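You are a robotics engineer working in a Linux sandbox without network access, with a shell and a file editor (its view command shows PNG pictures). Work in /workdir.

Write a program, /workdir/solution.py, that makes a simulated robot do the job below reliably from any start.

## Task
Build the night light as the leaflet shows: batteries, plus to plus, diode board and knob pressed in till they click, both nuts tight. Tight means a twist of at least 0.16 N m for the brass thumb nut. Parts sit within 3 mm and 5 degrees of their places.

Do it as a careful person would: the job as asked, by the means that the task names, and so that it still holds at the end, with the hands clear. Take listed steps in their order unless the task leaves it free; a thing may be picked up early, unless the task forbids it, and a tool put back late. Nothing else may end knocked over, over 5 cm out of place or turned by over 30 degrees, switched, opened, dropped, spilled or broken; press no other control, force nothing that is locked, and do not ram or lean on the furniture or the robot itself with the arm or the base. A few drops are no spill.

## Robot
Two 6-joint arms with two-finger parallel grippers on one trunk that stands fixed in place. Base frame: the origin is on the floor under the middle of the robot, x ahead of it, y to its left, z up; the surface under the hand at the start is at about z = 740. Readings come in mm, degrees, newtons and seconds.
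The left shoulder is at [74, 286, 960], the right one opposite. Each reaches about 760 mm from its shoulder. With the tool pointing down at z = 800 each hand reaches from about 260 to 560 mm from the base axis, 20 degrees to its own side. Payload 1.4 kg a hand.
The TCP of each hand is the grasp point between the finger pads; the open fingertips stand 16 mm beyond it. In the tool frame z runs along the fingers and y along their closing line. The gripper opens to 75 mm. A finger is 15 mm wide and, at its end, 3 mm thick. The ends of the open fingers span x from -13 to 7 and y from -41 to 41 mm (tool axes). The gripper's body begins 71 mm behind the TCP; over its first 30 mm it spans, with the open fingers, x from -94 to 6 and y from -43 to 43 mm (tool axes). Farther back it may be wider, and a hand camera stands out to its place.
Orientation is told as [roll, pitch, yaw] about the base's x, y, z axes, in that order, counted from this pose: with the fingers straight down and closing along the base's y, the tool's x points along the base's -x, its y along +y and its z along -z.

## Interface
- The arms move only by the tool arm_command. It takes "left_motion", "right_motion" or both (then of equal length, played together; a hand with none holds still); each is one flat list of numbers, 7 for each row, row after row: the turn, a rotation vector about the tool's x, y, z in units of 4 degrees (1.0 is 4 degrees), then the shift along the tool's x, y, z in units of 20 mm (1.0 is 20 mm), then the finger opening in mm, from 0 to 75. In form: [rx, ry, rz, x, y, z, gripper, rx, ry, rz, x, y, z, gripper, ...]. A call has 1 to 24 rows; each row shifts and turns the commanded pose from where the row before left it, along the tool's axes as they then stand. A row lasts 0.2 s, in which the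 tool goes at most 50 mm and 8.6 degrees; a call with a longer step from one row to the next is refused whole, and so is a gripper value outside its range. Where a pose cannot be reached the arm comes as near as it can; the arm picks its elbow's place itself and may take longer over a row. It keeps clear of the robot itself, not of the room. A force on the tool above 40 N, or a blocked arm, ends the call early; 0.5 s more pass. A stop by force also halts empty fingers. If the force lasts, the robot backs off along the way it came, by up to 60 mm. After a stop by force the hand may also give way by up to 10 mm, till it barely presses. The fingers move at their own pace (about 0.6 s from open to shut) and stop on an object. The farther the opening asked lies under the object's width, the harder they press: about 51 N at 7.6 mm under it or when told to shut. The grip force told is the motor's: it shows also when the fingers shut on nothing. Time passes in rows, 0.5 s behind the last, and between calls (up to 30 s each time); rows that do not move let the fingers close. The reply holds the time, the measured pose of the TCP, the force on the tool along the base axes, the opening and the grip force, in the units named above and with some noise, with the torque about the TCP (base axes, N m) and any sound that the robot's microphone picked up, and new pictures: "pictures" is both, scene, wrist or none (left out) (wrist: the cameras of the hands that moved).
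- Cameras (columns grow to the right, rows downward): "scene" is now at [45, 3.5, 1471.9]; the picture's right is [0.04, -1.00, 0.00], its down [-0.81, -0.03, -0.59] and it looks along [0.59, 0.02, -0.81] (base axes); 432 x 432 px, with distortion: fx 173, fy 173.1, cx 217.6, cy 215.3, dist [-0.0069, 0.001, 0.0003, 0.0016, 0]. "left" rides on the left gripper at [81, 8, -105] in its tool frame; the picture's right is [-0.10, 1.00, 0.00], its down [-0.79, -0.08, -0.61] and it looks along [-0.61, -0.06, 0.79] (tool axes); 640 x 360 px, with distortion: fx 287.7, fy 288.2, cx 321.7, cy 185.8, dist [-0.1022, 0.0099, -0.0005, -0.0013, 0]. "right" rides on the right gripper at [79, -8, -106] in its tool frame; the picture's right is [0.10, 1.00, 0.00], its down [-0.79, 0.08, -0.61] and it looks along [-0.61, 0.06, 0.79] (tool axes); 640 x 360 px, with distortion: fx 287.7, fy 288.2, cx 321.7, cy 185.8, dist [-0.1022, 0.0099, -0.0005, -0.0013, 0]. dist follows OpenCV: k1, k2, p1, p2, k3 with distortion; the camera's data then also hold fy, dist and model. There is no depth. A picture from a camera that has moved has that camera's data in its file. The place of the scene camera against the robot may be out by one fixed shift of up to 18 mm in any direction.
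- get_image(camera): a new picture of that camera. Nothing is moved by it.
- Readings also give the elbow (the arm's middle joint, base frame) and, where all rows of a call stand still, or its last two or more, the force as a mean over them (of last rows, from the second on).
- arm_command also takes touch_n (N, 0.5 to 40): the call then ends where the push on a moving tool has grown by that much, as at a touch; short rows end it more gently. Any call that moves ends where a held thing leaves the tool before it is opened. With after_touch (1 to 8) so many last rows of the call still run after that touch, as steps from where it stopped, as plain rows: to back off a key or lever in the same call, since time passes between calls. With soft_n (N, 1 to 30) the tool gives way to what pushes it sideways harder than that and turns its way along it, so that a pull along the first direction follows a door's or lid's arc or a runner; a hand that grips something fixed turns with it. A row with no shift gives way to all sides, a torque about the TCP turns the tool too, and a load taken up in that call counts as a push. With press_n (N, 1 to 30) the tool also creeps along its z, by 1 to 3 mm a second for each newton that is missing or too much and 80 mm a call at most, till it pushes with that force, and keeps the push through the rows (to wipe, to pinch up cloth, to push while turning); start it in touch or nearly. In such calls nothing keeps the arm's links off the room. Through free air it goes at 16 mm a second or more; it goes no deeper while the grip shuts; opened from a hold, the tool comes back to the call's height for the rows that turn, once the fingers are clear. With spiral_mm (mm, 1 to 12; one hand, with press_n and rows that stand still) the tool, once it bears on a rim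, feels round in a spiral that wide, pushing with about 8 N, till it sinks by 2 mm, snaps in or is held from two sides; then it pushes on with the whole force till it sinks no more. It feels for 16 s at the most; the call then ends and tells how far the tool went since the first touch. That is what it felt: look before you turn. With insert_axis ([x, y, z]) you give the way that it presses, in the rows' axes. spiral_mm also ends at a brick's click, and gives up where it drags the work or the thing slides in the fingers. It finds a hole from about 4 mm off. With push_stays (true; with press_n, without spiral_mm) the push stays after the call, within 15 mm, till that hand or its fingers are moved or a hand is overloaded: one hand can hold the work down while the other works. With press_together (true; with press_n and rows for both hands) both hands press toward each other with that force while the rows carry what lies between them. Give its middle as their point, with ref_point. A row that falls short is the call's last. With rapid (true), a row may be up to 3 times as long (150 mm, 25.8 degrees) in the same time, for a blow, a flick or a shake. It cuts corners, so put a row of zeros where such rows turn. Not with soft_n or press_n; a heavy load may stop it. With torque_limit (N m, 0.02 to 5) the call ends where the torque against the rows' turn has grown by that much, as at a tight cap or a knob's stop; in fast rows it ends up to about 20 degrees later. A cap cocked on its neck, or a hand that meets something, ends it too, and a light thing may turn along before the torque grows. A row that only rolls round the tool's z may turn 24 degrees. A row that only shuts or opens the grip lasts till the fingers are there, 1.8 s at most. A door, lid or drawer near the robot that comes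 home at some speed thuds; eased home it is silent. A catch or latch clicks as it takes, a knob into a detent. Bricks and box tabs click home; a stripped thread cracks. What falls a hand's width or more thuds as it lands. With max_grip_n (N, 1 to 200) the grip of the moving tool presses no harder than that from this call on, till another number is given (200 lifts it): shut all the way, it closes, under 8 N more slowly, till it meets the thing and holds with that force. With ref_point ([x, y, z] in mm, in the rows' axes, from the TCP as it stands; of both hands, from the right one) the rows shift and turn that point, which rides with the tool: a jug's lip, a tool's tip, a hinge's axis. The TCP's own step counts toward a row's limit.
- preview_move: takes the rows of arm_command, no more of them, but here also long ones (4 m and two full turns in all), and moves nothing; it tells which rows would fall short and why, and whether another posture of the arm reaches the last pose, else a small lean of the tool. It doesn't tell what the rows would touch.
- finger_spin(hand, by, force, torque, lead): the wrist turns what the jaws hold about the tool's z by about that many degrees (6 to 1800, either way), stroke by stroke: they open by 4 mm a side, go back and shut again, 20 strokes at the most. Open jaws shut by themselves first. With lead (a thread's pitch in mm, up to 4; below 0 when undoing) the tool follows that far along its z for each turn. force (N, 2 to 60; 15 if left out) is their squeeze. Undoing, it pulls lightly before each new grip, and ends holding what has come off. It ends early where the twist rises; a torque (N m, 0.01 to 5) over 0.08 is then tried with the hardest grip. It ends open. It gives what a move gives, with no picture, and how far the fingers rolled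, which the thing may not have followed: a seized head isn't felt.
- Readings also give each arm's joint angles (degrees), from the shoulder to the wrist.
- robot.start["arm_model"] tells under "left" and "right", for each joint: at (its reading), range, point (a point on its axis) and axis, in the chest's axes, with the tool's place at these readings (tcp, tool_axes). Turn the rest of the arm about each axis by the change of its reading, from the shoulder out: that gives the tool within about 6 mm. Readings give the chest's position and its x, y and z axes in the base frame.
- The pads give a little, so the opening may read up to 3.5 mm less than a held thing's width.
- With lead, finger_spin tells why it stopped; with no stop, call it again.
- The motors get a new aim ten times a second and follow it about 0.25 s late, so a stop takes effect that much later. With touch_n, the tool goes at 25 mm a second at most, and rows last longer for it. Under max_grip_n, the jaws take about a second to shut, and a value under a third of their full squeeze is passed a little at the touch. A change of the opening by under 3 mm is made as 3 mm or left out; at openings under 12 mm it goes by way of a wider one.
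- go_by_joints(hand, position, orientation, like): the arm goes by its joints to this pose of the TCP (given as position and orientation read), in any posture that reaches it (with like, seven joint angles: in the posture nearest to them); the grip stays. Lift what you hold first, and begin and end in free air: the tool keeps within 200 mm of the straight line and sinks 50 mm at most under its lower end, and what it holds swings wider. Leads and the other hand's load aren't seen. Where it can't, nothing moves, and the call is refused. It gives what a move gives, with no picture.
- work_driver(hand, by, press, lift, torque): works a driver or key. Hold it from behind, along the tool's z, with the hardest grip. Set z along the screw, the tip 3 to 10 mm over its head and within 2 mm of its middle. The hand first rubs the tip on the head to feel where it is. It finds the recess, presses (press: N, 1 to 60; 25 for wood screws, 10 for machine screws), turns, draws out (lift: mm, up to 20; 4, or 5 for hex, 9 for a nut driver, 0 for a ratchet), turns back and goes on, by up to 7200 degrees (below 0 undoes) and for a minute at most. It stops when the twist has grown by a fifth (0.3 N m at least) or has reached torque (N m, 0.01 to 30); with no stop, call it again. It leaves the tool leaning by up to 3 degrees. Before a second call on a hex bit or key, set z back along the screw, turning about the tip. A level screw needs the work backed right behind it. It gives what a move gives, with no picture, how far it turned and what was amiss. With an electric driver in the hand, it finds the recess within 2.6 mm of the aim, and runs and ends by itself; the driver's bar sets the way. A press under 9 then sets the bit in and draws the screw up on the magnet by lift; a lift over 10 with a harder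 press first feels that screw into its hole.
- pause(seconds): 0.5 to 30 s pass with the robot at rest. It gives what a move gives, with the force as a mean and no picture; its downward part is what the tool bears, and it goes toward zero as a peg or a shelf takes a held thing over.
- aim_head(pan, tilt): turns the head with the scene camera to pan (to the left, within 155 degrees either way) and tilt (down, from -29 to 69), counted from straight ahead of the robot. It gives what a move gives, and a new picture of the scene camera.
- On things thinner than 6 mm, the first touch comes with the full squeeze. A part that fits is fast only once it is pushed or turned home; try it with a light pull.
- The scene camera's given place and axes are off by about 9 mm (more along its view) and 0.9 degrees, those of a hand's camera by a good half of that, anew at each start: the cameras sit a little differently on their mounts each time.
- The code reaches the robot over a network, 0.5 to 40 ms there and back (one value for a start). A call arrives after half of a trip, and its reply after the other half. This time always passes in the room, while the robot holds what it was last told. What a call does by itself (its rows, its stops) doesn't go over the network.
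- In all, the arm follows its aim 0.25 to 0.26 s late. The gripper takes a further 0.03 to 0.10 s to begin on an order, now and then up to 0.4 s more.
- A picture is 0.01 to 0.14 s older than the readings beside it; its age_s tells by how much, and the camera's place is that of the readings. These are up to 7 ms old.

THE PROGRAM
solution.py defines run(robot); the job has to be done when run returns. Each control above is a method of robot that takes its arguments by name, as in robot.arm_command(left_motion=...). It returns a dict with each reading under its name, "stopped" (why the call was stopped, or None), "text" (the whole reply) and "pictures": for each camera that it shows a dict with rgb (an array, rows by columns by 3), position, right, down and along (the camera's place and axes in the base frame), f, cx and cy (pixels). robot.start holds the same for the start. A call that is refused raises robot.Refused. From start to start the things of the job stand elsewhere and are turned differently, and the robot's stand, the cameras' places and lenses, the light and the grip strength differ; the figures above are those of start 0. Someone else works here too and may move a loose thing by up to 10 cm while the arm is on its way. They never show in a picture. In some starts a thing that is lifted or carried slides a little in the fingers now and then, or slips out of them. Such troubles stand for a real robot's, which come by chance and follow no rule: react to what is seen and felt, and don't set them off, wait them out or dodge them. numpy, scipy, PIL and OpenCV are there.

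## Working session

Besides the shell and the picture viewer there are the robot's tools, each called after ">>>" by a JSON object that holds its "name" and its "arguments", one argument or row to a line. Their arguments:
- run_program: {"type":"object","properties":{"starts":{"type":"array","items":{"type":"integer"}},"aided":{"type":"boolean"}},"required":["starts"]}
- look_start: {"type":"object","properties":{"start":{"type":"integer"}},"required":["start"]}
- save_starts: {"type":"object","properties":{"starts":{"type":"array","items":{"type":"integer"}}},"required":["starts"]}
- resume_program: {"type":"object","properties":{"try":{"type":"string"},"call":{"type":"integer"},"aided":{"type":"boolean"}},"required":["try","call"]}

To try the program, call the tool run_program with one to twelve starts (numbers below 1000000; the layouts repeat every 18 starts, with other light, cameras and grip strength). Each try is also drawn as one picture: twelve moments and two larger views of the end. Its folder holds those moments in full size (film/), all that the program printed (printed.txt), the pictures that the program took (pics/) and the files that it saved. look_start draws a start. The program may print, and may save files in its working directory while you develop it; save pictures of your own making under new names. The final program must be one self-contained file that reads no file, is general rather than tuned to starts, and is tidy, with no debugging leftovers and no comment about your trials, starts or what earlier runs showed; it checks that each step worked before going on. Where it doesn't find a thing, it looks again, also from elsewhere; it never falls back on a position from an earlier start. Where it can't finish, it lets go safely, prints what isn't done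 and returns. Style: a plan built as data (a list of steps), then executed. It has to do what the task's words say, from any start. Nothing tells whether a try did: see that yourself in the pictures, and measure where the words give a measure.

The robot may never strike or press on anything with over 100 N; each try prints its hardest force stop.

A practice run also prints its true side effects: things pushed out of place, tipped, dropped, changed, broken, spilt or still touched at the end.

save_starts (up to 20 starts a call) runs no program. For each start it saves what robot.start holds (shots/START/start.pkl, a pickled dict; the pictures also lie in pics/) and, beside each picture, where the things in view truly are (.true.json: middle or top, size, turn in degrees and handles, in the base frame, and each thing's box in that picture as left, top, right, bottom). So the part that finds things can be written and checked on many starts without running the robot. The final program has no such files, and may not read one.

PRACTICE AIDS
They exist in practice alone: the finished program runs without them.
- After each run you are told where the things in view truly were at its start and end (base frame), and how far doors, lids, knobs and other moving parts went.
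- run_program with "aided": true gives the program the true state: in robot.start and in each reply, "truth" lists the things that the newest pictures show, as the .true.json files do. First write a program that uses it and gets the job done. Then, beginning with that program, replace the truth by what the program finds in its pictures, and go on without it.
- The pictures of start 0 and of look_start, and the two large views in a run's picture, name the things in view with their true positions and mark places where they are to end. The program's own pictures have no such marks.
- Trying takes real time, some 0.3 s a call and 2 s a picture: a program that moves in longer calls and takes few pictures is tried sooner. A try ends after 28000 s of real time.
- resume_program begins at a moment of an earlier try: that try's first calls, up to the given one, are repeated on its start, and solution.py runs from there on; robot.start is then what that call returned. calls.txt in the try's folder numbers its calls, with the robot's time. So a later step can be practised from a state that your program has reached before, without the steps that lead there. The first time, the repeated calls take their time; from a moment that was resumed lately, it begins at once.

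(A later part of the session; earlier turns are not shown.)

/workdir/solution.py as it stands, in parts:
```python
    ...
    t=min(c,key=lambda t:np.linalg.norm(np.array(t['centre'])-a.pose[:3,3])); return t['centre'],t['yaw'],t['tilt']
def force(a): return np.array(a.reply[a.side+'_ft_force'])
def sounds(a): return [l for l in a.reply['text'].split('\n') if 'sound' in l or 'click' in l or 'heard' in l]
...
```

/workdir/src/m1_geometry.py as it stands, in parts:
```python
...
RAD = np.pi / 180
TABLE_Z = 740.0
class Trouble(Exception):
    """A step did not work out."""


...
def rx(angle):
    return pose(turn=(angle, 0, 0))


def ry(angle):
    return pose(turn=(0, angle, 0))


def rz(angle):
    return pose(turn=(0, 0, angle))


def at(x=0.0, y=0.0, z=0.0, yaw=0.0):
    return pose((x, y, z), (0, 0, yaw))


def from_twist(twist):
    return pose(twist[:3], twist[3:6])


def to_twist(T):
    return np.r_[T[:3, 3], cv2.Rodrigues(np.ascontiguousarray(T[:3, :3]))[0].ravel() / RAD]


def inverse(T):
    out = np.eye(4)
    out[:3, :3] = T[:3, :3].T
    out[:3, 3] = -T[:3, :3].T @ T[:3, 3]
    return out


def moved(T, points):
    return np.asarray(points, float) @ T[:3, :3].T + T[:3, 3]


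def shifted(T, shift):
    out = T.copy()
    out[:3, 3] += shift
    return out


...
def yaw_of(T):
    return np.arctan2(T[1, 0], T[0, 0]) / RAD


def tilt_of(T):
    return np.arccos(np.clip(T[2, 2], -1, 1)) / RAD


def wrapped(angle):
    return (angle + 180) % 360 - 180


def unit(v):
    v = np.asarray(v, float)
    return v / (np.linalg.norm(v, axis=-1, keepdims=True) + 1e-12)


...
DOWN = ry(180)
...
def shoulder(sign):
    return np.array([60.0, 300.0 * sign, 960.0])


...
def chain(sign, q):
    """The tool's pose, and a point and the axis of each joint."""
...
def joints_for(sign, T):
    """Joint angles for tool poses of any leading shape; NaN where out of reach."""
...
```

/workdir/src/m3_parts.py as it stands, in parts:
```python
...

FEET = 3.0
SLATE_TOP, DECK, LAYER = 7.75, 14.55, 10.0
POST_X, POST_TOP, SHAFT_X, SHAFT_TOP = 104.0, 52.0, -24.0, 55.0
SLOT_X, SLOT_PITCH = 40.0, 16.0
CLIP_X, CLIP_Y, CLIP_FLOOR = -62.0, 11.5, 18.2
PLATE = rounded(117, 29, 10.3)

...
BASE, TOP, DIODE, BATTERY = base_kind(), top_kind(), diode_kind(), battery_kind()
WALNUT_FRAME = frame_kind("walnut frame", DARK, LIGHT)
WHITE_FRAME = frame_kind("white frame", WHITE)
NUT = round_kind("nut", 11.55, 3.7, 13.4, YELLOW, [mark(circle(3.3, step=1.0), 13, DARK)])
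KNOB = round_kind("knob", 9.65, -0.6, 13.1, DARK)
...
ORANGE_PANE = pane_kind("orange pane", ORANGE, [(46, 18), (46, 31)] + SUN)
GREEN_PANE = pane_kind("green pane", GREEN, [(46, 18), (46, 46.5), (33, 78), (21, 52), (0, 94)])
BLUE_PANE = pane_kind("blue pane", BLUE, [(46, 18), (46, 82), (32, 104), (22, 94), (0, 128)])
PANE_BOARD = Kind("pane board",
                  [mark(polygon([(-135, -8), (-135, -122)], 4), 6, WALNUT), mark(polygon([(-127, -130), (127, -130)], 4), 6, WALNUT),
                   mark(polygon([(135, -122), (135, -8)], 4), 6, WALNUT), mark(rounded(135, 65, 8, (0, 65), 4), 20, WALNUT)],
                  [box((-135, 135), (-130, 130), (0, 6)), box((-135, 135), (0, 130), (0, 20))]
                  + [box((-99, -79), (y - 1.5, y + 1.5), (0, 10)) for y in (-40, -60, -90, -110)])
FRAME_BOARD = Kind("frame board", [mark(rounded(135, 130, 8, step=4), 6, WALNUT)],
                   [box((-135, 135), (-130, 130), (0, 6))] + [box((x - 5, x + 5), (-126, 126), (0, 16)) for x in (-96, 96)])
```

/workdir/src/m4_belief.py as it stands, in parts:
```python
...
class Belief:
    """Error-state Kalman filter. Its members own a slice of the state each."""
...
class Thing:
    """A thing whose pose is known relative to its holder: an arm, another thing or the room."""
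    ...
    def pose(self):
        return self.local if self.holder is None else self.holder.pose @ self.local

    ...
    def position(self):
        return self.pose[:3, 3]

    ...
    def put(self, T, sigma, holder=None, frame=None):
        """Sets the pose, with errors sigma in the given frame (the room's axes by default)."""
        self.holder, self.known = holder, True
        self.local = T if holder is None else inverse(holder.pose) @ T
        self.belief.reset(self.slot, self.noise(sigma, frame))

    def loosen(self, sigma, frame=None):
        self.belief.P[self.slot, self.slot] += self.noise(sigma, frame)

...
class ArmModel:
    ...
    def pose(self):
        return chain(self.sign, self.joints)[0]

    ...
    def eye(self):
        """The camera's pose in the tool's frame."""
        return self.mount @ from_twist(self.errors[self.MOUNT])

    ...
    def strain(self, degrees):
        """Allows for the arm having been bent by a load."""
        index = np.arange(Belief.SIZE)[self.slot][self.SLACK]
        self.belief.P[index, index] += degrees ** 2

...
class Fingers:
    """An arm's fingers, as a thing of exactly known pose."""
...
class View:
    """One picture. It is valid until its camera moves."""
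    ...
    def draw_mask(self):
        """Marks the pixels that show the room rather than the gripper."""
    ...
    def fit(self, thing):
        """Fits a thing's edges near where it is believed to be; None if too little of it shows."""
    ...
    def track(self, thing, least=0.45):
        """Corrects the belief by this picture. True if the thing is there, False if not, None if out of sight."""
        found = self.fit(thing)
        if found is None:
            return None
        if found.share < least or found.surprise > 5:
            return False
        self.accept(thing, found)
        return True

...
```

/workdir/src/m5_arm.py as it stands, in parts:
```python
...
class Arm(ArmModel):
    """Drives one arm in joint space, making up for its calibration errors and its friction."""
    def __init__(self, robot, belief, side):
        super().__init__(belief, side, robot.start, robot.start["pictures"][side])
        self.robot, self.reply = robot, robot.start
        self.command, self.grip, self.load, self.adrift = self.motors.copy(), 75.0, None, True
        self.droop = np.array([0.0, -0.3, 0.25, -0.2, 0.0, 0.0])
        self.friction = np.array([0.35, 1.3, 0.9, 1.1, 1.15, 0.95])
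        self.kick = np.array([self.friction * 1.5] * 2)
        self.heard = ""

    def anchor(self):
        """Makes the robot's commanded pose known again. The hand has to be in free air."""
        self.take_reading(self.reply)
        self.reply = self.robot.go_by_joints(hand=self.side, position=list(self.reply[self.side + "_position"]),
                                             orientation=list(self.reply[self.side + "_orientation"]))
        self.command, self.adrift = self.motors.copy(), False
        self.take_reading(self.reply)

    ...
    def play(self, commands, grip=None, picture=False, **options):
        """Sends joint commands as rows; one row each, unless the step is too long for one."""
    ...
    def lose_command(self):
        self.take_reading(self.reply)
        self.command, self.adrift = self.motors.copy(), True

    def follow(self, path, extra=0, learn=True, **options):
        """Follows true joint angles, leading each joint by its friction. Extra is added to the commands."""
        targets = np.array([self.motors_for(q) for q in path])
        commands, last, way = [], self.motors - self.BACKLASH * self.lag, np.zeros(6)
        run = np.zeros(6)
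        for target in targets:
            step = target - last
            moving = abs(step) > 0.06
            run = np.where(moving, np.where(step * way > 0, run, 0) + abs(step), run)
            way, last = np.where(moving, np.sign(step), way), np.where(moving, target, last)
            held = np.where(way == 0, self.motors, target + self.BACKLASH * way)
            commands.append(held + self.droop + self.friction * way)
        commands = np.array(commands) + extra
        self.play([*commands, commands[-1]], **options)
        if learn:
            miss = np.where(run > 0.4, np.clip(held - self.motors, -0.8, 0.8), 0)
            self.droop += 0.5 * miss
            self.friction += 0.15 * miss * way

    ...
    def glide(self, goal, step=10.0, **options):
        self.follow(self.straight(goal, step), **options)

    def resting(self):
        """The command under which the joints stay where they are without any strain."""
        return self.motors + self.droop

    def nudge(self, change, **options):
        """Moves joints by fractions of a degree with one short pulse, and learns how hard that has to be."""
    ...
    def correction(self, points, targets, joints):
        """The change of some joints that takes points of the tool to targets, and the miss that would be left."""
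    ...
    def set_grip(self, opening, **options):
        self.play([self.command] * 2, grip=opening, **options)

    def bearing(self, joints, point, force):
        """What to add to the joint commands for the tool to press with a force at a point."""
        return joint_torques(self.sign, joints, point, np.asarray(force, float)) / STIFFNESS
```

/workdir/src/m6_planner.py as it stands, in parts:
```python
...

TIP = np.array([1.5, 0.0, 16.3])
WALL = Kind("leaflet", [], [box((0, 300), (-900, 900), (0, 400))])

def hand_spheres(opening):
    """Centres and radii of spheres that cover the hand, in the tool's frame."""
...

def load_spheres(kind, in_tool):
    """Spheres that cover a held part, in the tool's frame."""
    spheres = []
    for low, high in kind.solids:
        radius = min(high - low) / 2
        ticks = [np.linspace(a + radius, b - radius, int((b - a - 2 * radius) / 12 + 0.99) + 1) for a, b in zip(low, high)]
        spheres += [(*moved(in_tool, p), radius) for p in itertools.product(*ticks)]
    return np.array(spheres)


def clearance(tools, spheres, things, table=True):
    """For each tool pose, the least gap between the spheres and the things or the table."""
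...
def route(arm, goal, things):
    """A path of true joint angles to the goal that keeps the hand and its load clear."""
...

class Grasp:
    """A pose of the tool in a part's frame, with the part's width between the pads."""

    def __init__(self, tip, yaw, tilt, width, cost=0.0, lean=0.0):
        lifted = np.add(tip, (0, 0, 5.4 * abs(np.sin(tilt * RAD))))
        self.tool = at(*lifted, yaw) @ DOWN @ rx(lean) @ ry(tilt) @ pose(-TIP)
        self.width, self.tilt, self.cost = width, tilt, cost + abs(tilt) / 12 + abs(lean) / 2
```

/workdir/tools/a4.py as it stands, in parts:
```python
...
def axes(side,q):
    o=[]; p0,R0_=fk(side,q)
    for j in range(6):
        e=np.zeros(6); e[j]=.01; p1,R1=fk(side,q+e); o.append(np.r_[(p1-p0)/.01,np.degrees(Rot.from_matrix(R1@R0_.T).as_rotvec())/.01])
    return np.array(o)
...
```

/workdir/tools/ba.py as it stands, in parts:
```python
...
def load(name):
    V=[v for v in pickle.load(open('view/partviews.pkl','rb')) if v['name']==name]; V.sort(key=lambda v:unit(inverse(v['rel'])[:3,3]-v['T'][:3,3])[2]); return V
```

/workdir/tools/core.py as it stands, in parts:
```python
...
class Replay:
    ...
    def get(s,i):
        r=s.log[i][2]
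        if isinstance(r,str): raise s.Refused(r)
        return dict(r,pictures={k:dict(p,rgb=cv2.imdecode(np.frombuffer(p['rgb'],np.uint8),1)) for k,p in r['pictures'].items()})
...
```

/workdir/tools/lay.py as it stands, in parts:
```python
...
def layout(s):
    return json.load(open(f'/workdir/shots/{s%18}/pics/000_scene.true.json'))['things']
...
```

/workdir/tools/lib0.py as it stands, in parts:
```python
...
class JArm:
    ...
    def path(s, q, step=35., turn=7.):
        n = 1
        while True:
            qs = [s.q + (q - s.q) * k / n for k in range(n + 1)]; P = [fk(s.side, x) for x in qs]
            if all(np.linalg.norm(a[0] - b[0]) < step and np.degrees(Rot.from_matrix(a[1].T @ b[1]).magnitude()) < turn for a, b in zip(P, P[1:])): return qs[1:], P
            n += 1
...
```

```bash
cd /workdir; python3 - <<'E'
s=open('src/m6_planner.py').read()
s=s[:s.index('class Grasp:')]
s+='''class Grasp:
    """A pose of the tool in a part's frame, with the part's width between the pads.

    The part is drawn out upward, or along the fingers if slanted. Only exact grasps serve to seat it.
    """

    def __init__(self, tip, yaw, tilt, width, cost=0.0, lean=0.0, exact=True, slanted=False):
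        lifted = np.add(tip, (0, 0, 5.4 * abs(np.sin(tilt * RAD))))
        self.square = at(*lifted, yaw) @ DOWN @ ry(tilt) @ pose(-TIP)
        self.tool = at(*lifted, yaw) @ rx(lean) @ DOWN @ ry(tilt) @ pose(-TIP)
        self.away = -self.tool[:3, 2] if slanted else np.array([0.0, 0, 1])
        self.width, self.exact, self.lean = width, exact, lean
        self.cost = cost + abs(tilt) / 12 + (tilt / 30) ** 2 + abs(lean) / 2


def grasps_for(kind):
    """All the ways in which a kind of part may be taken."""
    sides, tilts = (0, 180), (0, -10, 10, -20, 20, -30, 30, -40, 40)
    if kind is BASE:
        return [Grasp((x, 0, SLATE_TOP + 1), yaw, tilt, 58, abs(x) / 10) for x in (0, -15, 15) for yaw in sides for tilt in tilts]
    if kind in (WALNUT_FRAME, WHITE_FRAME, TOP):
        grasps = [Grasp((x, 0, 2), yaw, tilt, 58, abs(x) / 20, exact=abs(x) <= 50)
                  for x in (0, -25, 25, -50, 50, -75, 75, -98, 98) for yaw in sides for tilt in tilts]
        grasps += [Grasp((x, 0, 2), yaw, tilt, 58, 2 + abs(x) / 20, lean, exact=False)
                   for x in (0, -50, 50) for yaw in sides for tilt in tilts[:5] for lean in (-9, 9)]
        if kind is not TOP:
            grasps += [Grasp((x, y, 2), yaw, tilt, 25, 4 + abs(y) / 10, exact=False, slanted=True)
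                       for x in (-104.5, 104.5) for y in (0, -12, 12) for yaw in (-90, 90) for tilt in tilts + (-50, 50)]
        return grasps
    if kind is DIODE:
        return [Grasp((x, 0, 2.5), yaw, tilt, 42, abs(x) / 10, exact=abs(x) < 20)
                for x in (0, -12, 12, -35, 35) for yaw in sides for tilt in tilts]
    if kind is BATTERY:
        return [Grasp((x, 0, -3.5), yaw, tilt, 14, abs(x) / 20, exact=abs(x) < 18)
                for x in (0, -13, 13, -20, 20) for yaw in sides for tilt in tilts]
    if kind in (NUT, KNOB):
        height, width, steepest = (4, 23.5, 0) if kind is NUT else (2.5, 20, 20)
        return [Grasp((0, 0, height), yaw, tilt, width, exact=abs(tilt) <= steepest, slanted=abs(tilt) > 20)
                for yaw in range(0, 360, 15) for tilt in tilts + (-48, 48)]
    top = kind.solids[:, 1, 2].max()
    return [Grasp((0, 0, top - (17 if abs(lean) < 5 else 12)), yaw, tilt, 4, lean=lean)
            for yaw in sides for tilt in tilts[:7] for lean in (0, -3, 3, -6, 6, -9, 9, -12, 12, -16, 16)]


def approach(part_pose, grasp, tool, distances):
    """Tool poses at some distances from a grasp, along its way in."""
    return np.array([part_pose @ shifted(tool, grasp.away * d) for d in distances])


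def reach_costs(arm, poses, grasps, placing, lift=28):
    """For each pose of a part and each grasp, the cost of being near the arm's limits; infinite beyond them."""
    tools = np.array([grasp.square if placing else grasp.tool for grasp in grasps])
    above = tools.copy()
    above[:, :3, 3] += [grasp.away * lift for grasp in grasps]
    poses = np.reshape(poses, (-1, 1, 4, 4))
    room = np.minimum(arm.room(poses @ tools), arm.room(poses @ above))
    return np.where(room > 3, 0.3 * np.maximum(14 - room, 0), np.inf)


def crowding(part_pose, grasp, tool, gap, things):
    """The cost of the open hand being near other things on its way to a grasp; infinite if it hits them."""
    tools = approach(part_pose, grasp, tool, (2.5, 14, 28))
    spare = clearance(tools, hand_spheres(min(grasp.width + 2 * gap, 75)), things).min()
    return np.inf if spare < -3 else max(3 - spare, 0) + 6 * max(0.5 - spare, 0)


class Move:
    """One carry: who takes a part how, how wide the fingers open for it, and where it goes."""

    def __init__(self, arm, grasp, gap, goal, cost, final=True):
        self.arm, self.grasp, self.gap, self.goal, self.cost, self.final = arm, grasp, gap, goal, cost, final


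class Planner:
    """Finds the carry that takes a part to one of its goals, or to a spot from which it can get there."""

    def __init__(self, arms, part, things):
        self.arms, self.part = arms, part
        self.others = [thing for thing in things if thing is not part]
        self.grasps = grasps_for(part.kind)
        self.exact = np.array([0 if grasp.exact else np.inf for grasp in self.grasps])
        self.own = np.array([grasp.cost for grasp in self.grasps])
        self.gaps = np.zeros((len(arms), len(self.grasps)))
        self.taking = np.array([reach_costs(arm, part.pose, self.grasps, False)[0] for arm in arms]) + self.own
        around = things if part.kind is BASE else self.others
        for a, g in np.argwhere(np.isfinite(self.taking)):
            cost, self.gaps[a, g] = min((crowding(part.pose, self.grasps[g], self.grasps[g].tool, gap, around) + extra, gap)
                                        for gap, extra in ((8, 0), (5, 1), (3.2, 3)))
            self.taking[a, g] += cost

    def reach(self, poses, lift=28):
        return np.array([reach_costs(arm, poses, self.grasps, True, lift) for arm in self.arms])

    def placing(self, goals, lift, extra):
        """Costs by arm, goal and grasp, with the clearance at the goals."""
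        costs = self.reach(goals, lift) + self.exact + extra
        for n, g in np.argwhere(np.isfinite(costs).any(0)):
            costs[:, n, g] += crowding(goals[n], self.grasps[g], self.grasps[g].square, 2, self.others)
        return costs

    def move(self, costs, goals, final):
        a, n, g = np.unravel_index(costs.argmin(), costs.shape)
        return Move(self.arms[a], self.grasps[g], self.gaps[a, g], goals[n], costs[a, n, g], final)

    def plan(self, goals, lift, extra, spots):
        """Spots is called for the poses in which the part could be laid down on the way."""
        placing = self.placing(goals, lift, extra)
        best = self.move(self.taking[:, None] + placing, goals, True)
        if best.cost > RELAY_COST:
            spots = spots()
            reach = self.reach(spots)
            first = self.taking[:, None] + reach
            second = (reach + self.own + placing.min(1)[:, None]).min((0, 2))
            detour = np.linalg.norm(spots[:, :3, 3] - (self.part.position + goals[0][:3, 3]) / 2, axis=1) / 200
            totals = first.min((0, 2)) + second + detour + RELAY_COST
            for n in totals.argsort()[:200]:
                if not totals[n] < best.cost:
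                    break
                move = self.move(first[:, n:n + 1], spots[n:n + 1], False)
                if crowding(spots[n], move.grasp, move.grasp.square, 5, self.others) < 1:
                    best, best.cost = move, totals[n]
        if not np.isfinite(best.cost):
            raise Trouble(f"no arm can take the {self.part.name} to its place")
        return best
'''
s=s.replace('TIP = np.array([1.5, 0.0, 16.3])','TIP = np.array([1.5, 0.0, 16.3])\nRELAY_COST = 7.0')
open('src/m6_planner.py','w').write(s)
E
cat > src/m8_job.py <<'E'


# --------------------------------------------------------------- the bench

UP = np.array([0.0, 0.0, 1.0])
ON_TABLE = np.array([1, 1, 0.03, 0.01, 0.01, 0.5])


class Seat:
    """Where a part belongs on the base.

    It may be turned by any of the turns. It meets its guides at the given points of its own,
    drop millimetres above its place.
    """

    def __init__(self, place, turns, drop, guides):
        self.places, self.drop, self.guides = [place @ rz(turn) for turn in turns], drop, np.array(guides, float)


class Bench:
    """The robot, what it believes about the things on the table, and its basic skills."""

    def __init__(self, robot):
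        self.robot, self.belief = robot, Belief()
        self.arms = [Arm(robot, self.belief, side) for side in ("left", "right")]
        kinds = (BASE, PANE_BOARD, FRAME_BOARD, TOP, WALNUT_FRAME, WHITE_FRAME, ORANGE_PANE, GREEN_PANE, BLUE_PANE,
                 DIODE, BATTERY, BATTERY, NUT, NUT, KNOB, WALL)
        self.things = [Thing(self.belief, kind) for kind in kinds]
        self.base, self.edge = self.things[0], None

    def all_of(self, *kinds):
        return [thing for thing in self.things if thing.kind in kinds]

    def fitted(self):
        return [thing for thing in self.things if thing.holder is self.base]

    # ---- looking

    def view(self, arm):
        if not arm.reply.get("pictures", {}).get(arm.side):
            arm.reply["pictures"] = self.robot.get_image(camera=arm.side)["pictures"]
        return View(arm, arm.reply["pictures"][arm.side], self.things)

    def track(self, view, thing, slip, frame=None):
        """Tracks a thing; if it is not where it was, allows for it having slipped by up to so much."""
        seen = view.track(thing, 0.6)
        for scale in (0.3, 1):
            if seen is False:
                before = self.belief.P.copy()
                thing.loosen(np.multiply(slip, scale), frame)
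                seen = view.track(thing, 0.6)
                if not seen:
                    self.belief.P[:] = before
        note(f"    [{self.robot.n}] {thing.name} {seen} {view.last}")  # dbg
        return seen

    def look_at_base(self, arm):
        """Updates the base, the parts on it and the part in the hand."""
        view = self.view(arm)
        if self.base is not arm.load and self.track(view, self.base, ON_TABLE * 8) is False:
            raise Trouble("the base is not where it was", self.base)
        for thing in self.fitted():
            if thing.kind in (TOP, DIODE):
                view.track(thing, 0.7)
        if arm.load:
            self.look_at_load(arm, view)

    def look_at_load(self, arm, view):
        arm.load.loosen((0.08, 0.02, 0.08, 0.03, 0.1, 0.03), arm.pose @ pose(TIP))
        if self.track(view, arm.load, (5, 0.5, 5, 2, 8, 2), arm.pose @ pose(TIP)) is False:
            raise Trouble(f"the {arm.load.name} does not sit in the hand as it should", arm.load)

    # ---- moving

    def travel(self, arm, goal, **options):
        """Goes to a tool pose through free air, with the other hand out of the way."""
        for other in self.arms:
            if other is not arm and not other.parked:
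                self.park(other)
        if arm.adrift:
            arm.anchor()
        if arm.room(goal) < 0:
            raise Trouble(f"the {arm.side} arm does not reach that far")
        arm.parked = False
        arm.follow(route(arm, joints_for(arm.sign, goal), self.things), **options)

    def park(self, arm):
        if arm.adrift:
            arm.anchor()
        arm.follow(route(arm, joints_for(arm.sign, at(270, arm.sign * 420, 950, arm.sign * 30) @ DOWN), self.things))
        arm.parked = True

    def gaze(self, arm, target, distance, turn=0):
        """A tool pose from which the camera sees a point from about so far, or None."""
        outward = target - shoulder(arm.sign)
        heading = np.arctan2(outward[1], outward[0]) / RAD
        for lean, swing in itertools.product((0, 12, 24, 36), (0, 25, -25)):
            T = rz(heading) @ ry(-lean) @ rz(turn + swing) @ DOWN
            T = shifted(T, target - moved(T @ arm.eye, unit((0, -0.3, 1)) * distance))
            if arm.room(T) > 5 and clearance(T, hand_spheres(75), self.things)[0] > 20:
                return T
        return None

    def spots(self, part):
        """Poses in which a part could be laid down with room around it."""
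        height = TABLE_Z - part.kind.solids[:, 0, 2].min()
        yaws = (0, 7, 15) if part.kind.spins == 2 else range(0, 360, 30)
        yaws = range(0, 360, 60) if part.kind.spins == 2 else yaws
        spots = np.array([at(x, y, height, yaw) for x in np.arange(self.edge + 25, 540, 25)
                          for y in range(-450, 451, 30) for yaw in yaws])
        corners = np.array(list(itertools.product(*np.array([part.kind.solids[:, 0].min(0), part.kind.solids[:, 1].max(0)]).T)))
        spots = spots[(spots[:, 0, :3] @ corners.T + spots[:, 0, 3:]).min(1) > self.edge + 12]
        others = [thing for thing in self.things if thing is not part]
        spheres = load_spheres(part.kind, np.eye(4), 25)
        spots = spots[clearance(spots, spheres, others, table=False) > 18]
        if part.kind in (WALNUT_FRAME, WHITE_FRAME, TOP):
            board = self.all_of(FRAME_BOARD)[0]
            rails = np.array([board.pose @ at(0, y, RAIL_TOP, yaw) for y in range(-90, 91, 10) for yaw in (0, 180)])
            spots = np.r_[spots, rails[clearance(rails, spheres, [t for t in others if t is not board], table=False) > 14]]
        return spots

    # ---- taking and leaving

    def steer(self, arm, points, targets, joints, tolerance, tries=8):
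        """Nudges the wrist till points of the tool lie over their targets. Both are functions of the belief."""
        for _ in range(tries):
            change, miss = arm.correction(points(), targets(), joints)
            if miss < tolerance:
                break
            arm.nudge(change * (0, 0, 0, 1, 1, 1))
        note(f"    steer {_} miss {miss:.2f} {change}")  # dbg
        return _ > 0

    def take(self, part, move):
        """Grips a part and lifts it."""
        arm, grasp = move.arm, move.grasp

        def above(distance):
            return approach(part.pose, grasp, grasp.tool, [distance])[0]
        opening = min(grasp.width + 2 * move.gap, 75)
        self.travel(arm, above(45 if arm.room(above(45)) > 3 else 28), grip=max(opening, 45), picture=True)
        for distance in (18, 0):
            view = self.view(arm)
            before = part.pose
            if not self.track(view, part, (8, 8, 2, 3, 3, 5)):
                raise Trouble(f"the {part.name} is not where it was", part)
            if np.linalg.norm(before[:3, 3] - part.position) > 15:
                raise Trouble(f"the {part.name} has been moved")
            if distance == 0:
                tip = moved(grasp.tool, [TIP])
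                self.steer(arm, lambda: moved(arm.pose, [TIP]), lambda: moved(part.pose, tip + grasp.away * distance_to(arm, part, grasp)),
                           (3, 4), 0.25 * move.gap, 4)
            arm.glide(above(distance), step=6, grip=opening, picture=distance > 0)
        for _ in range(2):
            if abs(distance_to(arm, part, grasp)) > 1.2:
                arm.glide(above(0))
        note("    grasp err", to_twist(inverse(above(0)) @ arm.pose))  # dbg
        arm.shut(12 if abs(grasp.lean) > 4 and grasp.width < 6 else 200)
        if abs(arm.opening - grasp.width + 1) > 3 + abs(grasp.lean) / 5:
            raise Trouble(f"the fingers have not closed on the {part.name}", part)
        self.attach(arm, part, grasp)
        arm.glide(shifted(arm.pose, part.pose[:3, :3] @ grasp.away * 26), step=7, picture=True)
        if grasp.lean:
            arm.shut(200)
        self.look_at_load(arm, self.view(arm))
        note("    in hand", to_twist(part.local @ grasp.square), arm.opening, arm.reply[arm.side + "_mean force"])  # dbg

    def attach(self, arm, part, grasp):
        """The pads centre the part and square it up; along the pads it stays as it lay."""
        tip = pose(TIP)
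        slip = to_twist(inverse(arm.pose @ tip) @ part.pose @ grasp.tool @ tip)
        round_one = part.kind.spins == 2
        held = arm.pose @ tip @ from_twist(slip * (1, 0, 1, 0.3, 1, 0)) @ inverse(grasp.square @ tip)
        sigma = (0.8, 0.35, 0.6, 1.2 + abs(grasp.lean) / 3, 1.2, 0.1 if round_one else 0.7)
        part.put(held, sigma, arm, arm.pose @ tip)
        arm.load, arm.grasp = part, grasp

    def tool_for(self, arm, goal, height=0.0):
        return shifted(goal, UP * height) @ inverse(arm.load.local)

    def let_go(self, arm, place, sigma, holder=None, gap=4.0):
        """Opens the fingers and draws back from a part that now stands at the given place."""
        part, grasp = arm.load, arm.grasp
        arm.play([arm.resting()] * 2)
        arm.set_grip(grasp.width + 2 * gap)
        arm.load = None
        part.put(place, sigma, holder)
        away = place[:3, :3] @ grasp.away
        arm.glide(shifted(arm.pose, away * 26), step=7, picture=True)

    def lay_down(self, arm, goal):
        """Sets the held part down on the table."""
        part = arm.load
        self.travel(arm, self.tool_for(arm, goal, 22), picture=True)
        self.look_at_load(arm, self.view(arm))
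        arm.glide(self.tool_for(arm, goal, 6), step=6)
        arm.glide(self.tool_for(arm, goal, -4), step=4, learn=False)
        place = at(*part.position[:2], goal[2, 3], yaw_of(part.pose))
        self.let_go(arm, place, ON_TABLE * 2 + (0, 0, 0.3, 0, 0, 0), gap=6)
        self.track(self.view(arm), part, ON_TABLE * 8)

    def carry(self, part, goals, lift=28, extra=0):
        """Takes a part in a grip that serves one of the goals, by way of other spots if need be."""
        for _ in range(3):
            move = Planner(self.arms, part, self.things).plan(goals(), lift, extra, lambda: self.spots(part))
            note(f"  {part.name}: {move.arm.side} cost {move.cost:.1f} final {move.final} gap {move.gap} tool {to_twist(move.grasp.tool @ DOWN)} goal {to_twist(move.goal)}")  # dbg
            self.take(part, move)
            if move.final:
                return move
            self.lay_down(move.arm, move.goal)
        raise Trouble(f"the {part.name} cannot be brought within reach")

    # ---- seating

    def offset(self, part, place):
        """How far a part is from its place on the base, in the base's axes."""
        local = inverse(self.base.pose) @ part.pose
        return local[:3, 3] - place[:3, 3]

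    def land(self, arm, seat, place, catch):
        """Lowers the held part onto its guides till it has sunk between them by the catch."""
        part = arm.load

        def height():
            return self.offset(part, place)[2] - seat.drop

        def points():
            return moved(part.pose, seat.guides)

        def hover(gap):
            joints = joints_for(arm.sign, self.tool_for(arm, self.base.pose @ place, seat.drop))
            return joints - (0, gap / lever(), 0, 0, 0, 0)

        def lever():
            return RAD * (np.linalg.norm((part.position - shoulder(arm.sign))[:2]) - 20)
        self.travel(arm, self.tool_for(arm, self.base.pose @ place, seat.drop + 18), picture=True)
        self.look_at_base(arm)
        for attempt, aside in enumerate([(0, 0), (0, 0), (0.8, 0), (-0.8, 0), (0, 0.7), (0, -0.7), (0, 0), (1.6, 0), (-1.6, 0)]):
            def targets():
                return moved(self.base.pose @ at(*aside, seat.drop) @ place, seat.guides)
            for _ in range(3):
                arm.glide(chain(arm.sign, hover(4.5))[0], step=5)
                if 2.5 < height() < 8 and arm.correction(points(), targets(), (1, 3, 4, 5))[1] < 3.5:
                    break
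            for _ in range(3):
                self.look_at_base(arm)
                if not self.steer(arm, points, targets, (1, 3, 4, 5), 0.5 if _ else 0.3):
                    break
            rest = arm.resting()
            sink = np.array([0, arm.friction[1] + (height() + catch + 3) / lever(), 0, 0, 0, 0])
            note("    hover", self.offset(part, place), height())  # dbg
            arm.play([rest + sink * share for share in (0.6, 0.75, 0.9, 1, 1)])
            note("    sunk", self.offset(part, place), height(), arm.reply[arm.side + "_ft_force"])  # dbg
            if height() > -catch - 1.5:
                wiggle = arm.friction * (0, 0, 0, 1, 1, 1)
                arm.play([rest + sink * 1.1 + wiggle * way * size for size in (1.3, 1.7)
                          for way in ((1, 1, 1, 1, 1, 1), (1, 1, 1, 1, -1, 0), (1, 1, 1, -1, -1, -1), (1, 1, 1, -1, 1, 0))] + [rest + sink * 1.1] * 2)
                note("    wiggled", self.offset(part, place), height(), arm.reply[arm.side + "_ft_force"])  # dbg
            self.base.loosen(ON_TABLE * 0.3)
            arm.strain(0.1)
            self.look_at_base(arm)
            note("    landed", attempt, self.offset(part, place), height(), truth(self, arm, part))  # dbg
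            if height() < -catch:
                return
            arm.glide(shifted(arm.pose, UP * 9), step=5, learn=False)
        raise Trouble(f"the {part.name} does not find its way into its place")

    def lower(self, arm, place):
        """Slides the held part down its guides."""
        for _ in range(4):
            height = self.offset(arm.load, place)[2]
            if height < 1:
                break
            arm.glide(self.tool_for(arm, self.base.pose @ place, max(height - 18, -3)), step=4, learn=False)
            note("    lowered", self.offset(arm.load, place), arm.reply[arm.side + "_ft_force"])  # dbg

    def press(self, arm, point, forces):
        """Bears down on a point with growing force till it clicks. Tells whether it did."""
        arm.heard = ""
        for force in forces:
            push = arm.bearing(arm.joints, point, -UP * force)
            lead = arm.friction * np.clip(push / 1.5, -1, 1)
            start, end = arm.command, arm.resting() + push + lead * (0, 1, 0, 0, 0, 0)
            arm.play([*np.linspace(start, end, 4)[1:], end])
            note("    press", force, arm.reply[arm.side + "_ft_force"], arm.pose[:3, 3], sounds(arm))  # dbg
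            if "click" in arm.heard:
                break
        arm.play([*np.linspace(arm.command, arm.resting(), 3)[1:]])
        arm.strain(0.25)
        self.base.loosen(ON_TABLE * 0.7)
        return "click" in arm.heard


def distance_to(arm, part, grasp):
    """How far the fingertips still are from a grasp, along its way in."""
    return (moved(inverse(part.pose) @ arm.pose, TIP) - moved(grasp.tool, TIP)) @ grasp.away
E
python3 - <<'E'
s=open('/workdir/src/m6_planner.py').read()
s=s.replace('def load_spheres(kind, in_tool):','def load_spheres(kind, in_tool, pitch=12):').replace("int((b - a - 2 * radius) / 12 + 0.99)","int((b - a - 2 * radius) / pitch + 0.99)")
open('/workdir/src/m6_planner.py','w').write(s)
s=open('/workdir/src/m3_parts.py').read()
s=s.replace('PLATE = rounded','RAIL_TOP = 16.0\nPLATE = rounded').replace('(-126, 126), (0, 16))','(-126, 126), (0, RAIL_TOP))')
open('/workdir/src/m3_parts.py','w').write(s)
s=open('/workdir/src/m4_belief.py').read()
s=s.replace('''        found = self.fit(thing)
        if found is None:''','''        found = self.fit(thing)
        self.last = found and f"{found.share:.2f}/{found.count}/{found.surprise:.1f}"  # dbg
        if found is None:''')
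open('/workdir/src/m4_belief.py','w').write(s)
s=open('/workdir/src/m1_geometry.py').read()
s=s.replace('''    """A step did not work out."""
''','''    """A step did not work out; lost is a thing that has to be looked for anew."""

    def __init__(self, message, lost=None):
        super().__init__(message)
        self.lost = lost
''')
open('/workdir/src/m1_geometry.py','w').write(s)
s=open('/workdir/src/m5_arm.py').read()
s=s.replace('self.heard = ""\n','self.heard, self.parked, self.grasp = "", False, None\n')
s=s.replace('''        self.play([self.command] * 2, grip=opening, **options)
''','''        self.play([self.command] * 2, grip=opening, **options)

    def shut(self, force):
        """Shuts the fingers with at most so much force, and waits for them."""
        self.play([self.resting()] * 2, grip=0, max_grip_n=force)
        for _ in range(4):
            before = self.opening
            self.set_grip(0)
            if abs(before - self.opening) < 0.5 and self.reply[self.side + "_grip_force"] > min(force / 2, 20):
                break
''')
s=s.replace('''        commands = np.array(commands) + extra
''','''        if self.load and self.load.kind is BASE:
            extra = np.array([self.bearing(q, chain(self.sign, q)[0][:3, 3], (0, 0, BASE_WEIGHT)) for q in path])
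        commands = np.array(commands) + extra
''')
open('/workdir/src/m5_arm.py','w').write(s)
s=open('/workdir/src/m3_parts.py').read()
s=s.replace('FEET = 3.0\n','FEET, BASE_WEIGHT = 3.0, 3.0\n')
open('/workdir/src/m3_parts.py','w').write(s)
E
cat > src/m9_plan.py <<'E'


# ------------------------------------------------------------------- steps

ANY_TURN = range(0, 360, 30)
POSTS = [(-POST_X, 0, 0), (POST_X, 0, 0)]


def fetch(bench, part, seat, extra=0):
    """Takes a part in a grip that serves its seat. Gives the arm and the place chosen."""
    def goals():
        return np.array([bench.base.pose @ place for place in seat.places])
    move = bench.carry(part, goals, seat.drop + 18, extra)
    return move.arm, min(seat.places, key=lambda place: abs(bench.base.pose @ place - move.goal).sum())


def leave(bench, arm, place, gap=4.0):
    """Lets go of a seated part and looks at it."""
    part = arm.load
    bench.let_go(arm, bench.base.pose @ place, (0.4, 0.4, 0.4, 0.4, 0.3, 0.3), bench.base, gap)
    bench.base.loosen(ON_TABLE * 0.5)
    bench.look_at_base(arm)
    bench.track(bench.view(arm), part, (4, 2, 6, 5, 8, 3), bench.base.pose @ place)
    note("  left", bench.offset(part, place), tilt_of(part.local), truth(bench, arm, part))  # dbg


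def stack(bench, part, seat):
    arm, place = fetch(bench, part, seat)
    bench.land(arm, seat, place, 5.5 if part.kind is TOP else 2.5)
    bench.lower(arm, place)
    leave(bench, arm, place)


def click_in(bench, part, seat):
    arm, place = fetch(bench, part, seat)
    bench.land(arm, seat, place, 1.3)
    bench.press(arm, moved(bench.base.pose @ place, (0, 0, 0)), (4, 8, 12, 17, 22, 28))
    bench.look_at_base(arm)
    note("  pressed", bench.offset(part, place), truth(bench, arm, part))  # dbg
    leave(bench, arm, place, 2 if part.kind is BATTERY else 4)


def seat_of_pane(y):
    return Seat(at(SLOT_X, y, DECK + 3 * LAYER - 18), (0,), 18, [(-39, 0, 0), (39, 0, 0)])


def seat_of_layer(count, turns, top=POST_TOP):
    return Seat(at(z=DECK + count * LAYER), turns, top - DECK - count * LAYER, POSTS)


def seat_of_battery(y):
    return Seat(at(CLIP_X, y, CLIP_FLOOR + 7), (0,), 10.3, [(-25, 0, -7), (25, 0, -7)])


def seat_of_nut(x):
    return Seat(at(x, 0, DECK + 3 * LAYER), ANY_TURN, POST_TOP - DECK - 3 * LAYER, [(0, 0, 0)])


DIODE_SEAT = Seat(at(SLOT_X, 0, DECK), (0, 180), 8.5, [(-35, 0, 0), (35, 0, 0)])
KNOB_SEAT = Seat(at(SHAFT_X, 0, 45.5), ANY_TURN, 9.5, [(0, 0, 0)])
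E
cat > tools/t_common.py <<'E'


# ---- test helpers (aided)
NAMES={'night light base':BASE,'walnut frame':WALNUT_FRAME,'white acrylic frame':WHITE_FRAME,'slotted top plate':TOP,'diode board':DIODE,'dimmer knob':KNOB,'blue battery':BATTERY,'brass thumb nut':NUT,'orange acrylic pane':ORANGE_PANE,'green acrylic pane':GREEN_PANE,'blue acrylic pane':BLUE_PANE,
 'pane parts board':PANE_BOARD,'frame parts board':FRAME_BOARD}
def truth_pose(t):
    c=t['centre']; n=t['name']
    if n=='night light base': return at(c[0],c[1],743,t['yaw'])
    return at(c[0],c[1],c[2]-(0 if n=='blue battery' else t['size'][2]/2),t['yaw'])
def setup(robot,lay):
    b=Bench(robot)
    for t in lay:
        if t['name'] in NAMES:
            x=[x for x in b.all_of(NAMES[t['name']]) if not x.known][0]; T=truth_pose(t); tl=t.get('tilt',0) if x.kind is not BATTERY else 0
            if tl>8 and 'frame' in x.name:
                fb=[u for u in lay if u['name']=='frame parts board'][0]; T=at(*t['centre'],t['yaw']); s=np.sign((np.array(fb['centre'])-T[:3,3])@T[:3,1]); T=T@rx(s*tl)@at(z=-5); tl=3
            x.put(T,[1.5,1.5,.7,.3+tl,.3+tl,1] if x.kind is not BASE else [1,1,.3,.05,.05,.5])
    b.edge=b.all_of(PANE_BOARD)[0].position[0]-188 if b.all_of(PANE_BOARD)[0].known else 315
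    b.all_of(WALL)[0].put(at(b.edge+440,0,740),np.zeros(6))
    return b
def calibrate(b,a):
    for k,(dist,turn) in enumerate(((280,0),(220,70),(200,-70),(170,-20))):
        T=b.gaze(a,b.base.position,dist,turn)
        if T is None: continue
        b.travel(a,T,picture=True,grip=75 if k!=1 else 32); v=b.view(a)
        if k<3: v.track(Fingers(a)); v.draw_mask()
        v.track(b.base)
    print(a.side,a.errors[:19])
E
cat > src/z_debug.py <<'E'


# ---- development only
import pickle as _pickle, traceback as _tb, re as _re, sys as _sys
np.set_printoptions(precision=2, suppress=True, linewidth=200)
_notes = open('notes.txt', 'w')
def note(*a): print(*a, file=_notes, flush=True)
_FULL = {'base': 'night light base', 'white frame': 'white acrylic frame', 'top plate': 'slotted top plate', 'knob': 'dimmer knob', 'battery': 'blue battery', 'nut': 'brass thumb nut', 'orange pane': 'orange acrylic pane', 'green pane': 'green acrylic pane', 'blue pane': 'blue acrylic pane'}
def truth(b, a, part):
    T = b.robot.truth
    c = [t for t in T if t['name'] == _FULL.get(part.name, part.name)]; B = b.robot.true_base
    if not c or B is None: return ''
    t = min(c, key=lambda t: np.linalg.norm(np.array(t['centre']) - part.position))
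    return f"TRUE {moved(inverse(at(*B['centre'][:2], 743, B['yaw'])), t['centre'])} yaw {wrapped(t['yaw'] - B['yaw'])} tilt {t['tilt']} base {B['centre']} {B['yaw']}"
def sounds(a): return [l for l in a.reply['text'].split('\n') if not _re.match(r'(left|right|time|chest|head)', l)]
def snapshot(b, name):
    arms = [{k: v for k, v in a.__dict__.items() if k not in ('robot', 'belief', 'reply', 'load', 'heard')} for a in b.arms]
    things = [(t.local, t.known, None if t.holder is None else (b.things + b.arms).index(t.holder)) for t in b.things]
    for a in arms: a['grasp'] = a['grasp'] and a['grasp'].__dict__
    _pickle.dump((b.belief.P, arms, things, {k: v for k, v in b.__dict__.items() if k in ('edge',)}), open(f'snap{b.robot.n + b.robot.first}.pkl', 'wb')); note('SNAP', b.robot.n + b.robot.first, name, b.arms[0].reply['time_s'], b.arms[1].reply['time_s'])
def restore(robot, path):
    P, arms, things, rest = _pickle.load(open(path, 'rb')); robot.first = int(path.split('snap')[-1][:-4]); st = robot.start
    robot.start = dict(st, pictures={s: dict(position=[0, 0, 0], right=[1, 0, 0], down=[0, 1, 0], along=[0, 0, 1]) for s in ('left', 'right')}); b = Bench(robot); b.belief.P[:] = P; b.__dict__.update(rest)
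    for a, d in zip(b.arms, arms):
        a.__dict__.update(d); a.reply = dict(st, pictures={})
        if a.grasp: g = Grasp((0, 0, 0), 0, 0, 0); g.__dict__.update(a.grasp); a.grasp = g
    for t, (l, k, h) in zip(b.things, things):
        t.local, t.known, t.holder = l, k, None if h is None else (b.things + b.arms)[h]
        if t.holder in b.arms: t.holder.load = t
    return b
class Recorder:
    def __init__(s, robot):
        s._r, s.start, s.Refused, s.log, s.truth, s.n, s.first, s.true_base = robot, robot.start, robot.Refused, [], [], 0, 0, None
        s._note('start', {}, robot.start)
    def _note(s, name, kw, r):
        c = {k: v for k, v in r.items() if k != 'pictures'}
        c['pictures'] = {k: dict(p, rgb=cv2.imencode('.png', p['rgb'], [cv2.IMWRITE_PNG_COMPRESSION, 1])[1].tobytes()) for k, p in (r.get('pictures') or {}).items()}
        s.log.append((name, kw, c)); s.n = len(s.log) - 1
        if r.get('truth'):
            s.truth = r['truth']; s.true_base = ([t for t in s.truth if t['name'] == 'night light base'] or [s.true_base])[0]
    def __getattr__(s, name):
        def call(**kw):
            try: r = getattr(s._r, name)(**kw)
            except s.Refused as e:
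                s.log.append((name, kw, str(e))); s.n += 1; raise
            s._note(name, kw, r); return r
        return call
_run = run
def run(robot):
    rec = Recorder(robot)
    try: _run(rec)
    except Exception: note(_tb.format_exc()); raise
    finally: _pickle.dump(rec.log, open('log.pkl', 'wb'))
E
cat > tools/mk.sh <<'E'
#!/bin/bash
# mk.sh test.py start  -> test build
cd /workdir; (cat src/m[1-9]*.py tools/t_common.py; python3 -c "
import sys; sys.path.insert(0,'tools')
from lay import layout
print('LAYS=',{s:[{k:t[k] for k in ('name','centre','size','yaw','tilt')} for t in layout(s)] for s in ($2,)})"; echo "def my_layout(robot):
    B=[t for t in robot.start['truth'] if t['name']=='night light base'][0]['centre']
    return min(LAYS.values(),key=lambda l:np.abs(np.array(l[0]['centre'])-B).sum())"; cat $1 src/z_debug.py) > solution.py; python3 -m py_compile solution.py
E
cat > tools/c7.py <<'E'
from core import *
from lay import layout
exec(open('tools/t_common.py').read())
class R: start=pickle.load(open('shots/0/start.pkl','rb'))
b=setup(R,layout(17))
for k,seat in ((BATTERY,seat_of_battery(11.5)),(DIODE,DIODE_SEAT),(WALNUT_FRAME,seat_of_layer(0,(0,180))),(WHITE_FRAME,seat_of_layer(1,(0,180))),(TOP,seat_of_layer(2,(0,))),(NUT,seat_of_nut(104)),(NUT,seat_of_nut(-104)),(KNOB,KNOB_SEAT),(ORANGE_PANE,seat_of_pane(-16)),(GREEN_PANE,seat_of_pane(0)),(BLUE_PANE,seat_of_pane(16))):
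  for part in b.all_of(k):
    t=time.time()
    try: move=Planner(b.arms,part,b.things).plan(np.array([b.base.pose@p for p in seat.places]),seat.drop+18,0,lambda:b.spots(part)); print(f"{part.name}: {move.arm.side} cost {move.cost:.1f} final {move.final} gap {move.gap} tool {to_twist(move.grasp.tool @ DOWN)} goal {to_twist(move.goal)} {time.time()-t:.1f}s")
    except Trouble as e: print(e)
E
python3 tools/c7.py
```

```text
battery: right cost 14.9 final True gap 3.2 tool [ 17.17  -0.    14.18  31.26  -0.   177.27] goal [423.82 -36.15 768.2    0.     0.   167.  ] 0.6s
battery: left cost 2.0 final True gap 8.0 tool [-11.65  -0.    13.75  15.69  -0.   179.32] goal [423.82 -36.15 768.2    0.     0.   167.  ] 0.3s
diode board: right cost 0.0 final True gap 8.0 tool [ -1.5   0.   18.8   0.   -0.  180. ] goal [327.03  -2.   757.55   0.     0.   167.  ] 0.3s
walnut frame: left cost 0.0 final True gap 8.0 tool [ -1.5   0.   18.3   0.   -0.  180. ] goal [366.   -11.   757.55   0.     0.   167.  ] 0.8s
white frame: left cost 0.0 final True gap 8.0 tool [ -1.5   0.   18.3   0.   -0.  180. ] goal [366.   -11.   767.55   0.     0.   167.  ] 0.8s
top plate: left cost 0.0 final True gap 8.0 tool [ -1.5   0.   18.3   0.   -0.  180. ] goal [366.   -11.   777.55   0.     0.   167.  ] 0.6s
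nut: right cost 0.0 final True gap 8.0 tool [ -1.3    0.75  20.3    0.    -0.   150.  ] goal [264.67  12.39 787.55   0.     0.   167.  ] 0.7s
nut: right cost 0.0 final True gap 8.0 tool [ -1.45   0.39  20.3    0.    -0.   165.  ] goal [264.67  12.39 787.55   0.     0.   167.  ] 0.8s
nut: right cost 0.0 final True gap 8.0 tool [ -0.75   1.3   20.3    0.    -0.   120.  ] goal [467.33 -34.39 787.55   0.     0.   167.  ] 0.6s
nut: right cost 0.0 final True gap 8.0 tool [  1.06  -1.06  20.3   -0.    -0.   -45.  ] goal [467.33 -34.39 787.55   0.     0.   167.  ] 0.6s
knob: right cost 0.0 final True gap 8.0 tool [ -1.06   1.06  18.8    0.    -0.   135.  ] goal [389.38 -16.4  788.5    0.     0.   167.  ] 2.0s
orange pane: right cost 0.0 final True gap 8.0 tool [ -1.5   0.   58.3   0.   -0.  180. ] goal [330.62  13.59 769.55   0.     0.   167.  ] 0.5s
green pane: right cost 0.0 final True gap 8.0 tool [ -1.5   0.   93.3   0.   -0.  180. ] goal [327.03  -2.   769.55   0.     0.   167.  ] 0.3s
blue pane: right cost 1.1 final True gap 8.0 tool [ -1.5   0.  127.3   0.   -0.  180. ] goal [323.43 -17.59 769.55   0.     0.   167.  ] 0.4s
```

```bash
cd /workdir; cat > tools/t5.py <<'E'
import os
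def attempt(b,f,*a):
    note('==',f.__name__,getattr(a[0],'name',''))
    try: f(b,*a)
    except Trouble as e:
        note('TROUBLE',e); print('TROUBLE',e); raise
    snapshot(b,f.__name__)
def nut_test(b,part,seat):
    arm,place=fetch(b,part,seat); b.land(arm,seat,place,0.8); snapshot(b,'nut landed')
    for k in range(3):
        r=b.robot.finger_spin(hand=arm.side,by=360,lead=1.0,torque=0.2); arm.reply=r; arm.lose_command(); note(r['text'][:500].split('left_position')[0],sounds(arm))
        arm.reply['pictures']={}; v=b.view(arm); b.robot.truth=b.robot.pause(seconds=.5).get('truth') or b.robot.truth; note(truth(b,arm,part),arm.pose[:3,3],arm.motors)
def run(robot):
    st=int(os.getcwd().split('start')[-1]); b=setup(robot,my_layout(robot)); L,R=b.arms
    for a in b.arms: a.parked=True
    L.anchor(); R.anchor()
    if st==17:
        b.park(L); calibrate(b,R); b.arms=[R]
        try:
            bs=b.all_of(BATTERY)
            attempt(b,click_in,b.all_of(DIODE)[0],DIODE_SEAT)
            attempt(b,click_in,bs[1],seat_of_battery(11.5)); attempt(b,click_in,bs[0],seat_of_battery(-11.5))
        except Trouble: pass
    elif st in (35,53):
        calibrate(b,L)
        try:
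            if st==35:
                attempt(b,stack,b.all_of(WALNUT_FRAME)[0],seat_of_layer(0,(0,180))); attempt(b,stack,b.all_of(WHITE_FRAME)[0],seat_of_layer(1,(0,180)))
                attempt(b,stack,b.all_of(TOP)[0],seat_of_layer(2,(0,),SHAFT_TOP))
            else:
                calibrate(b,R); attempt(b,click_in,b.all_of(KNOB)[0],KNOB_SEAT); attempt(b,nut_test,b.all_of(NUT)[0],seat_of_nut(104))
        except Trouble: pass
    else:
        calibrate(b,L); goal=at(300,0,743,-90); m=b.carry(b.base,lambda:goal[None]); b.lay_down(m.arm,goal); note(truth(b,L,b.base),to_twist(b.base.pose))
E
tools/mk.sh tools/t5.py 17
```

```text
(no output)
```

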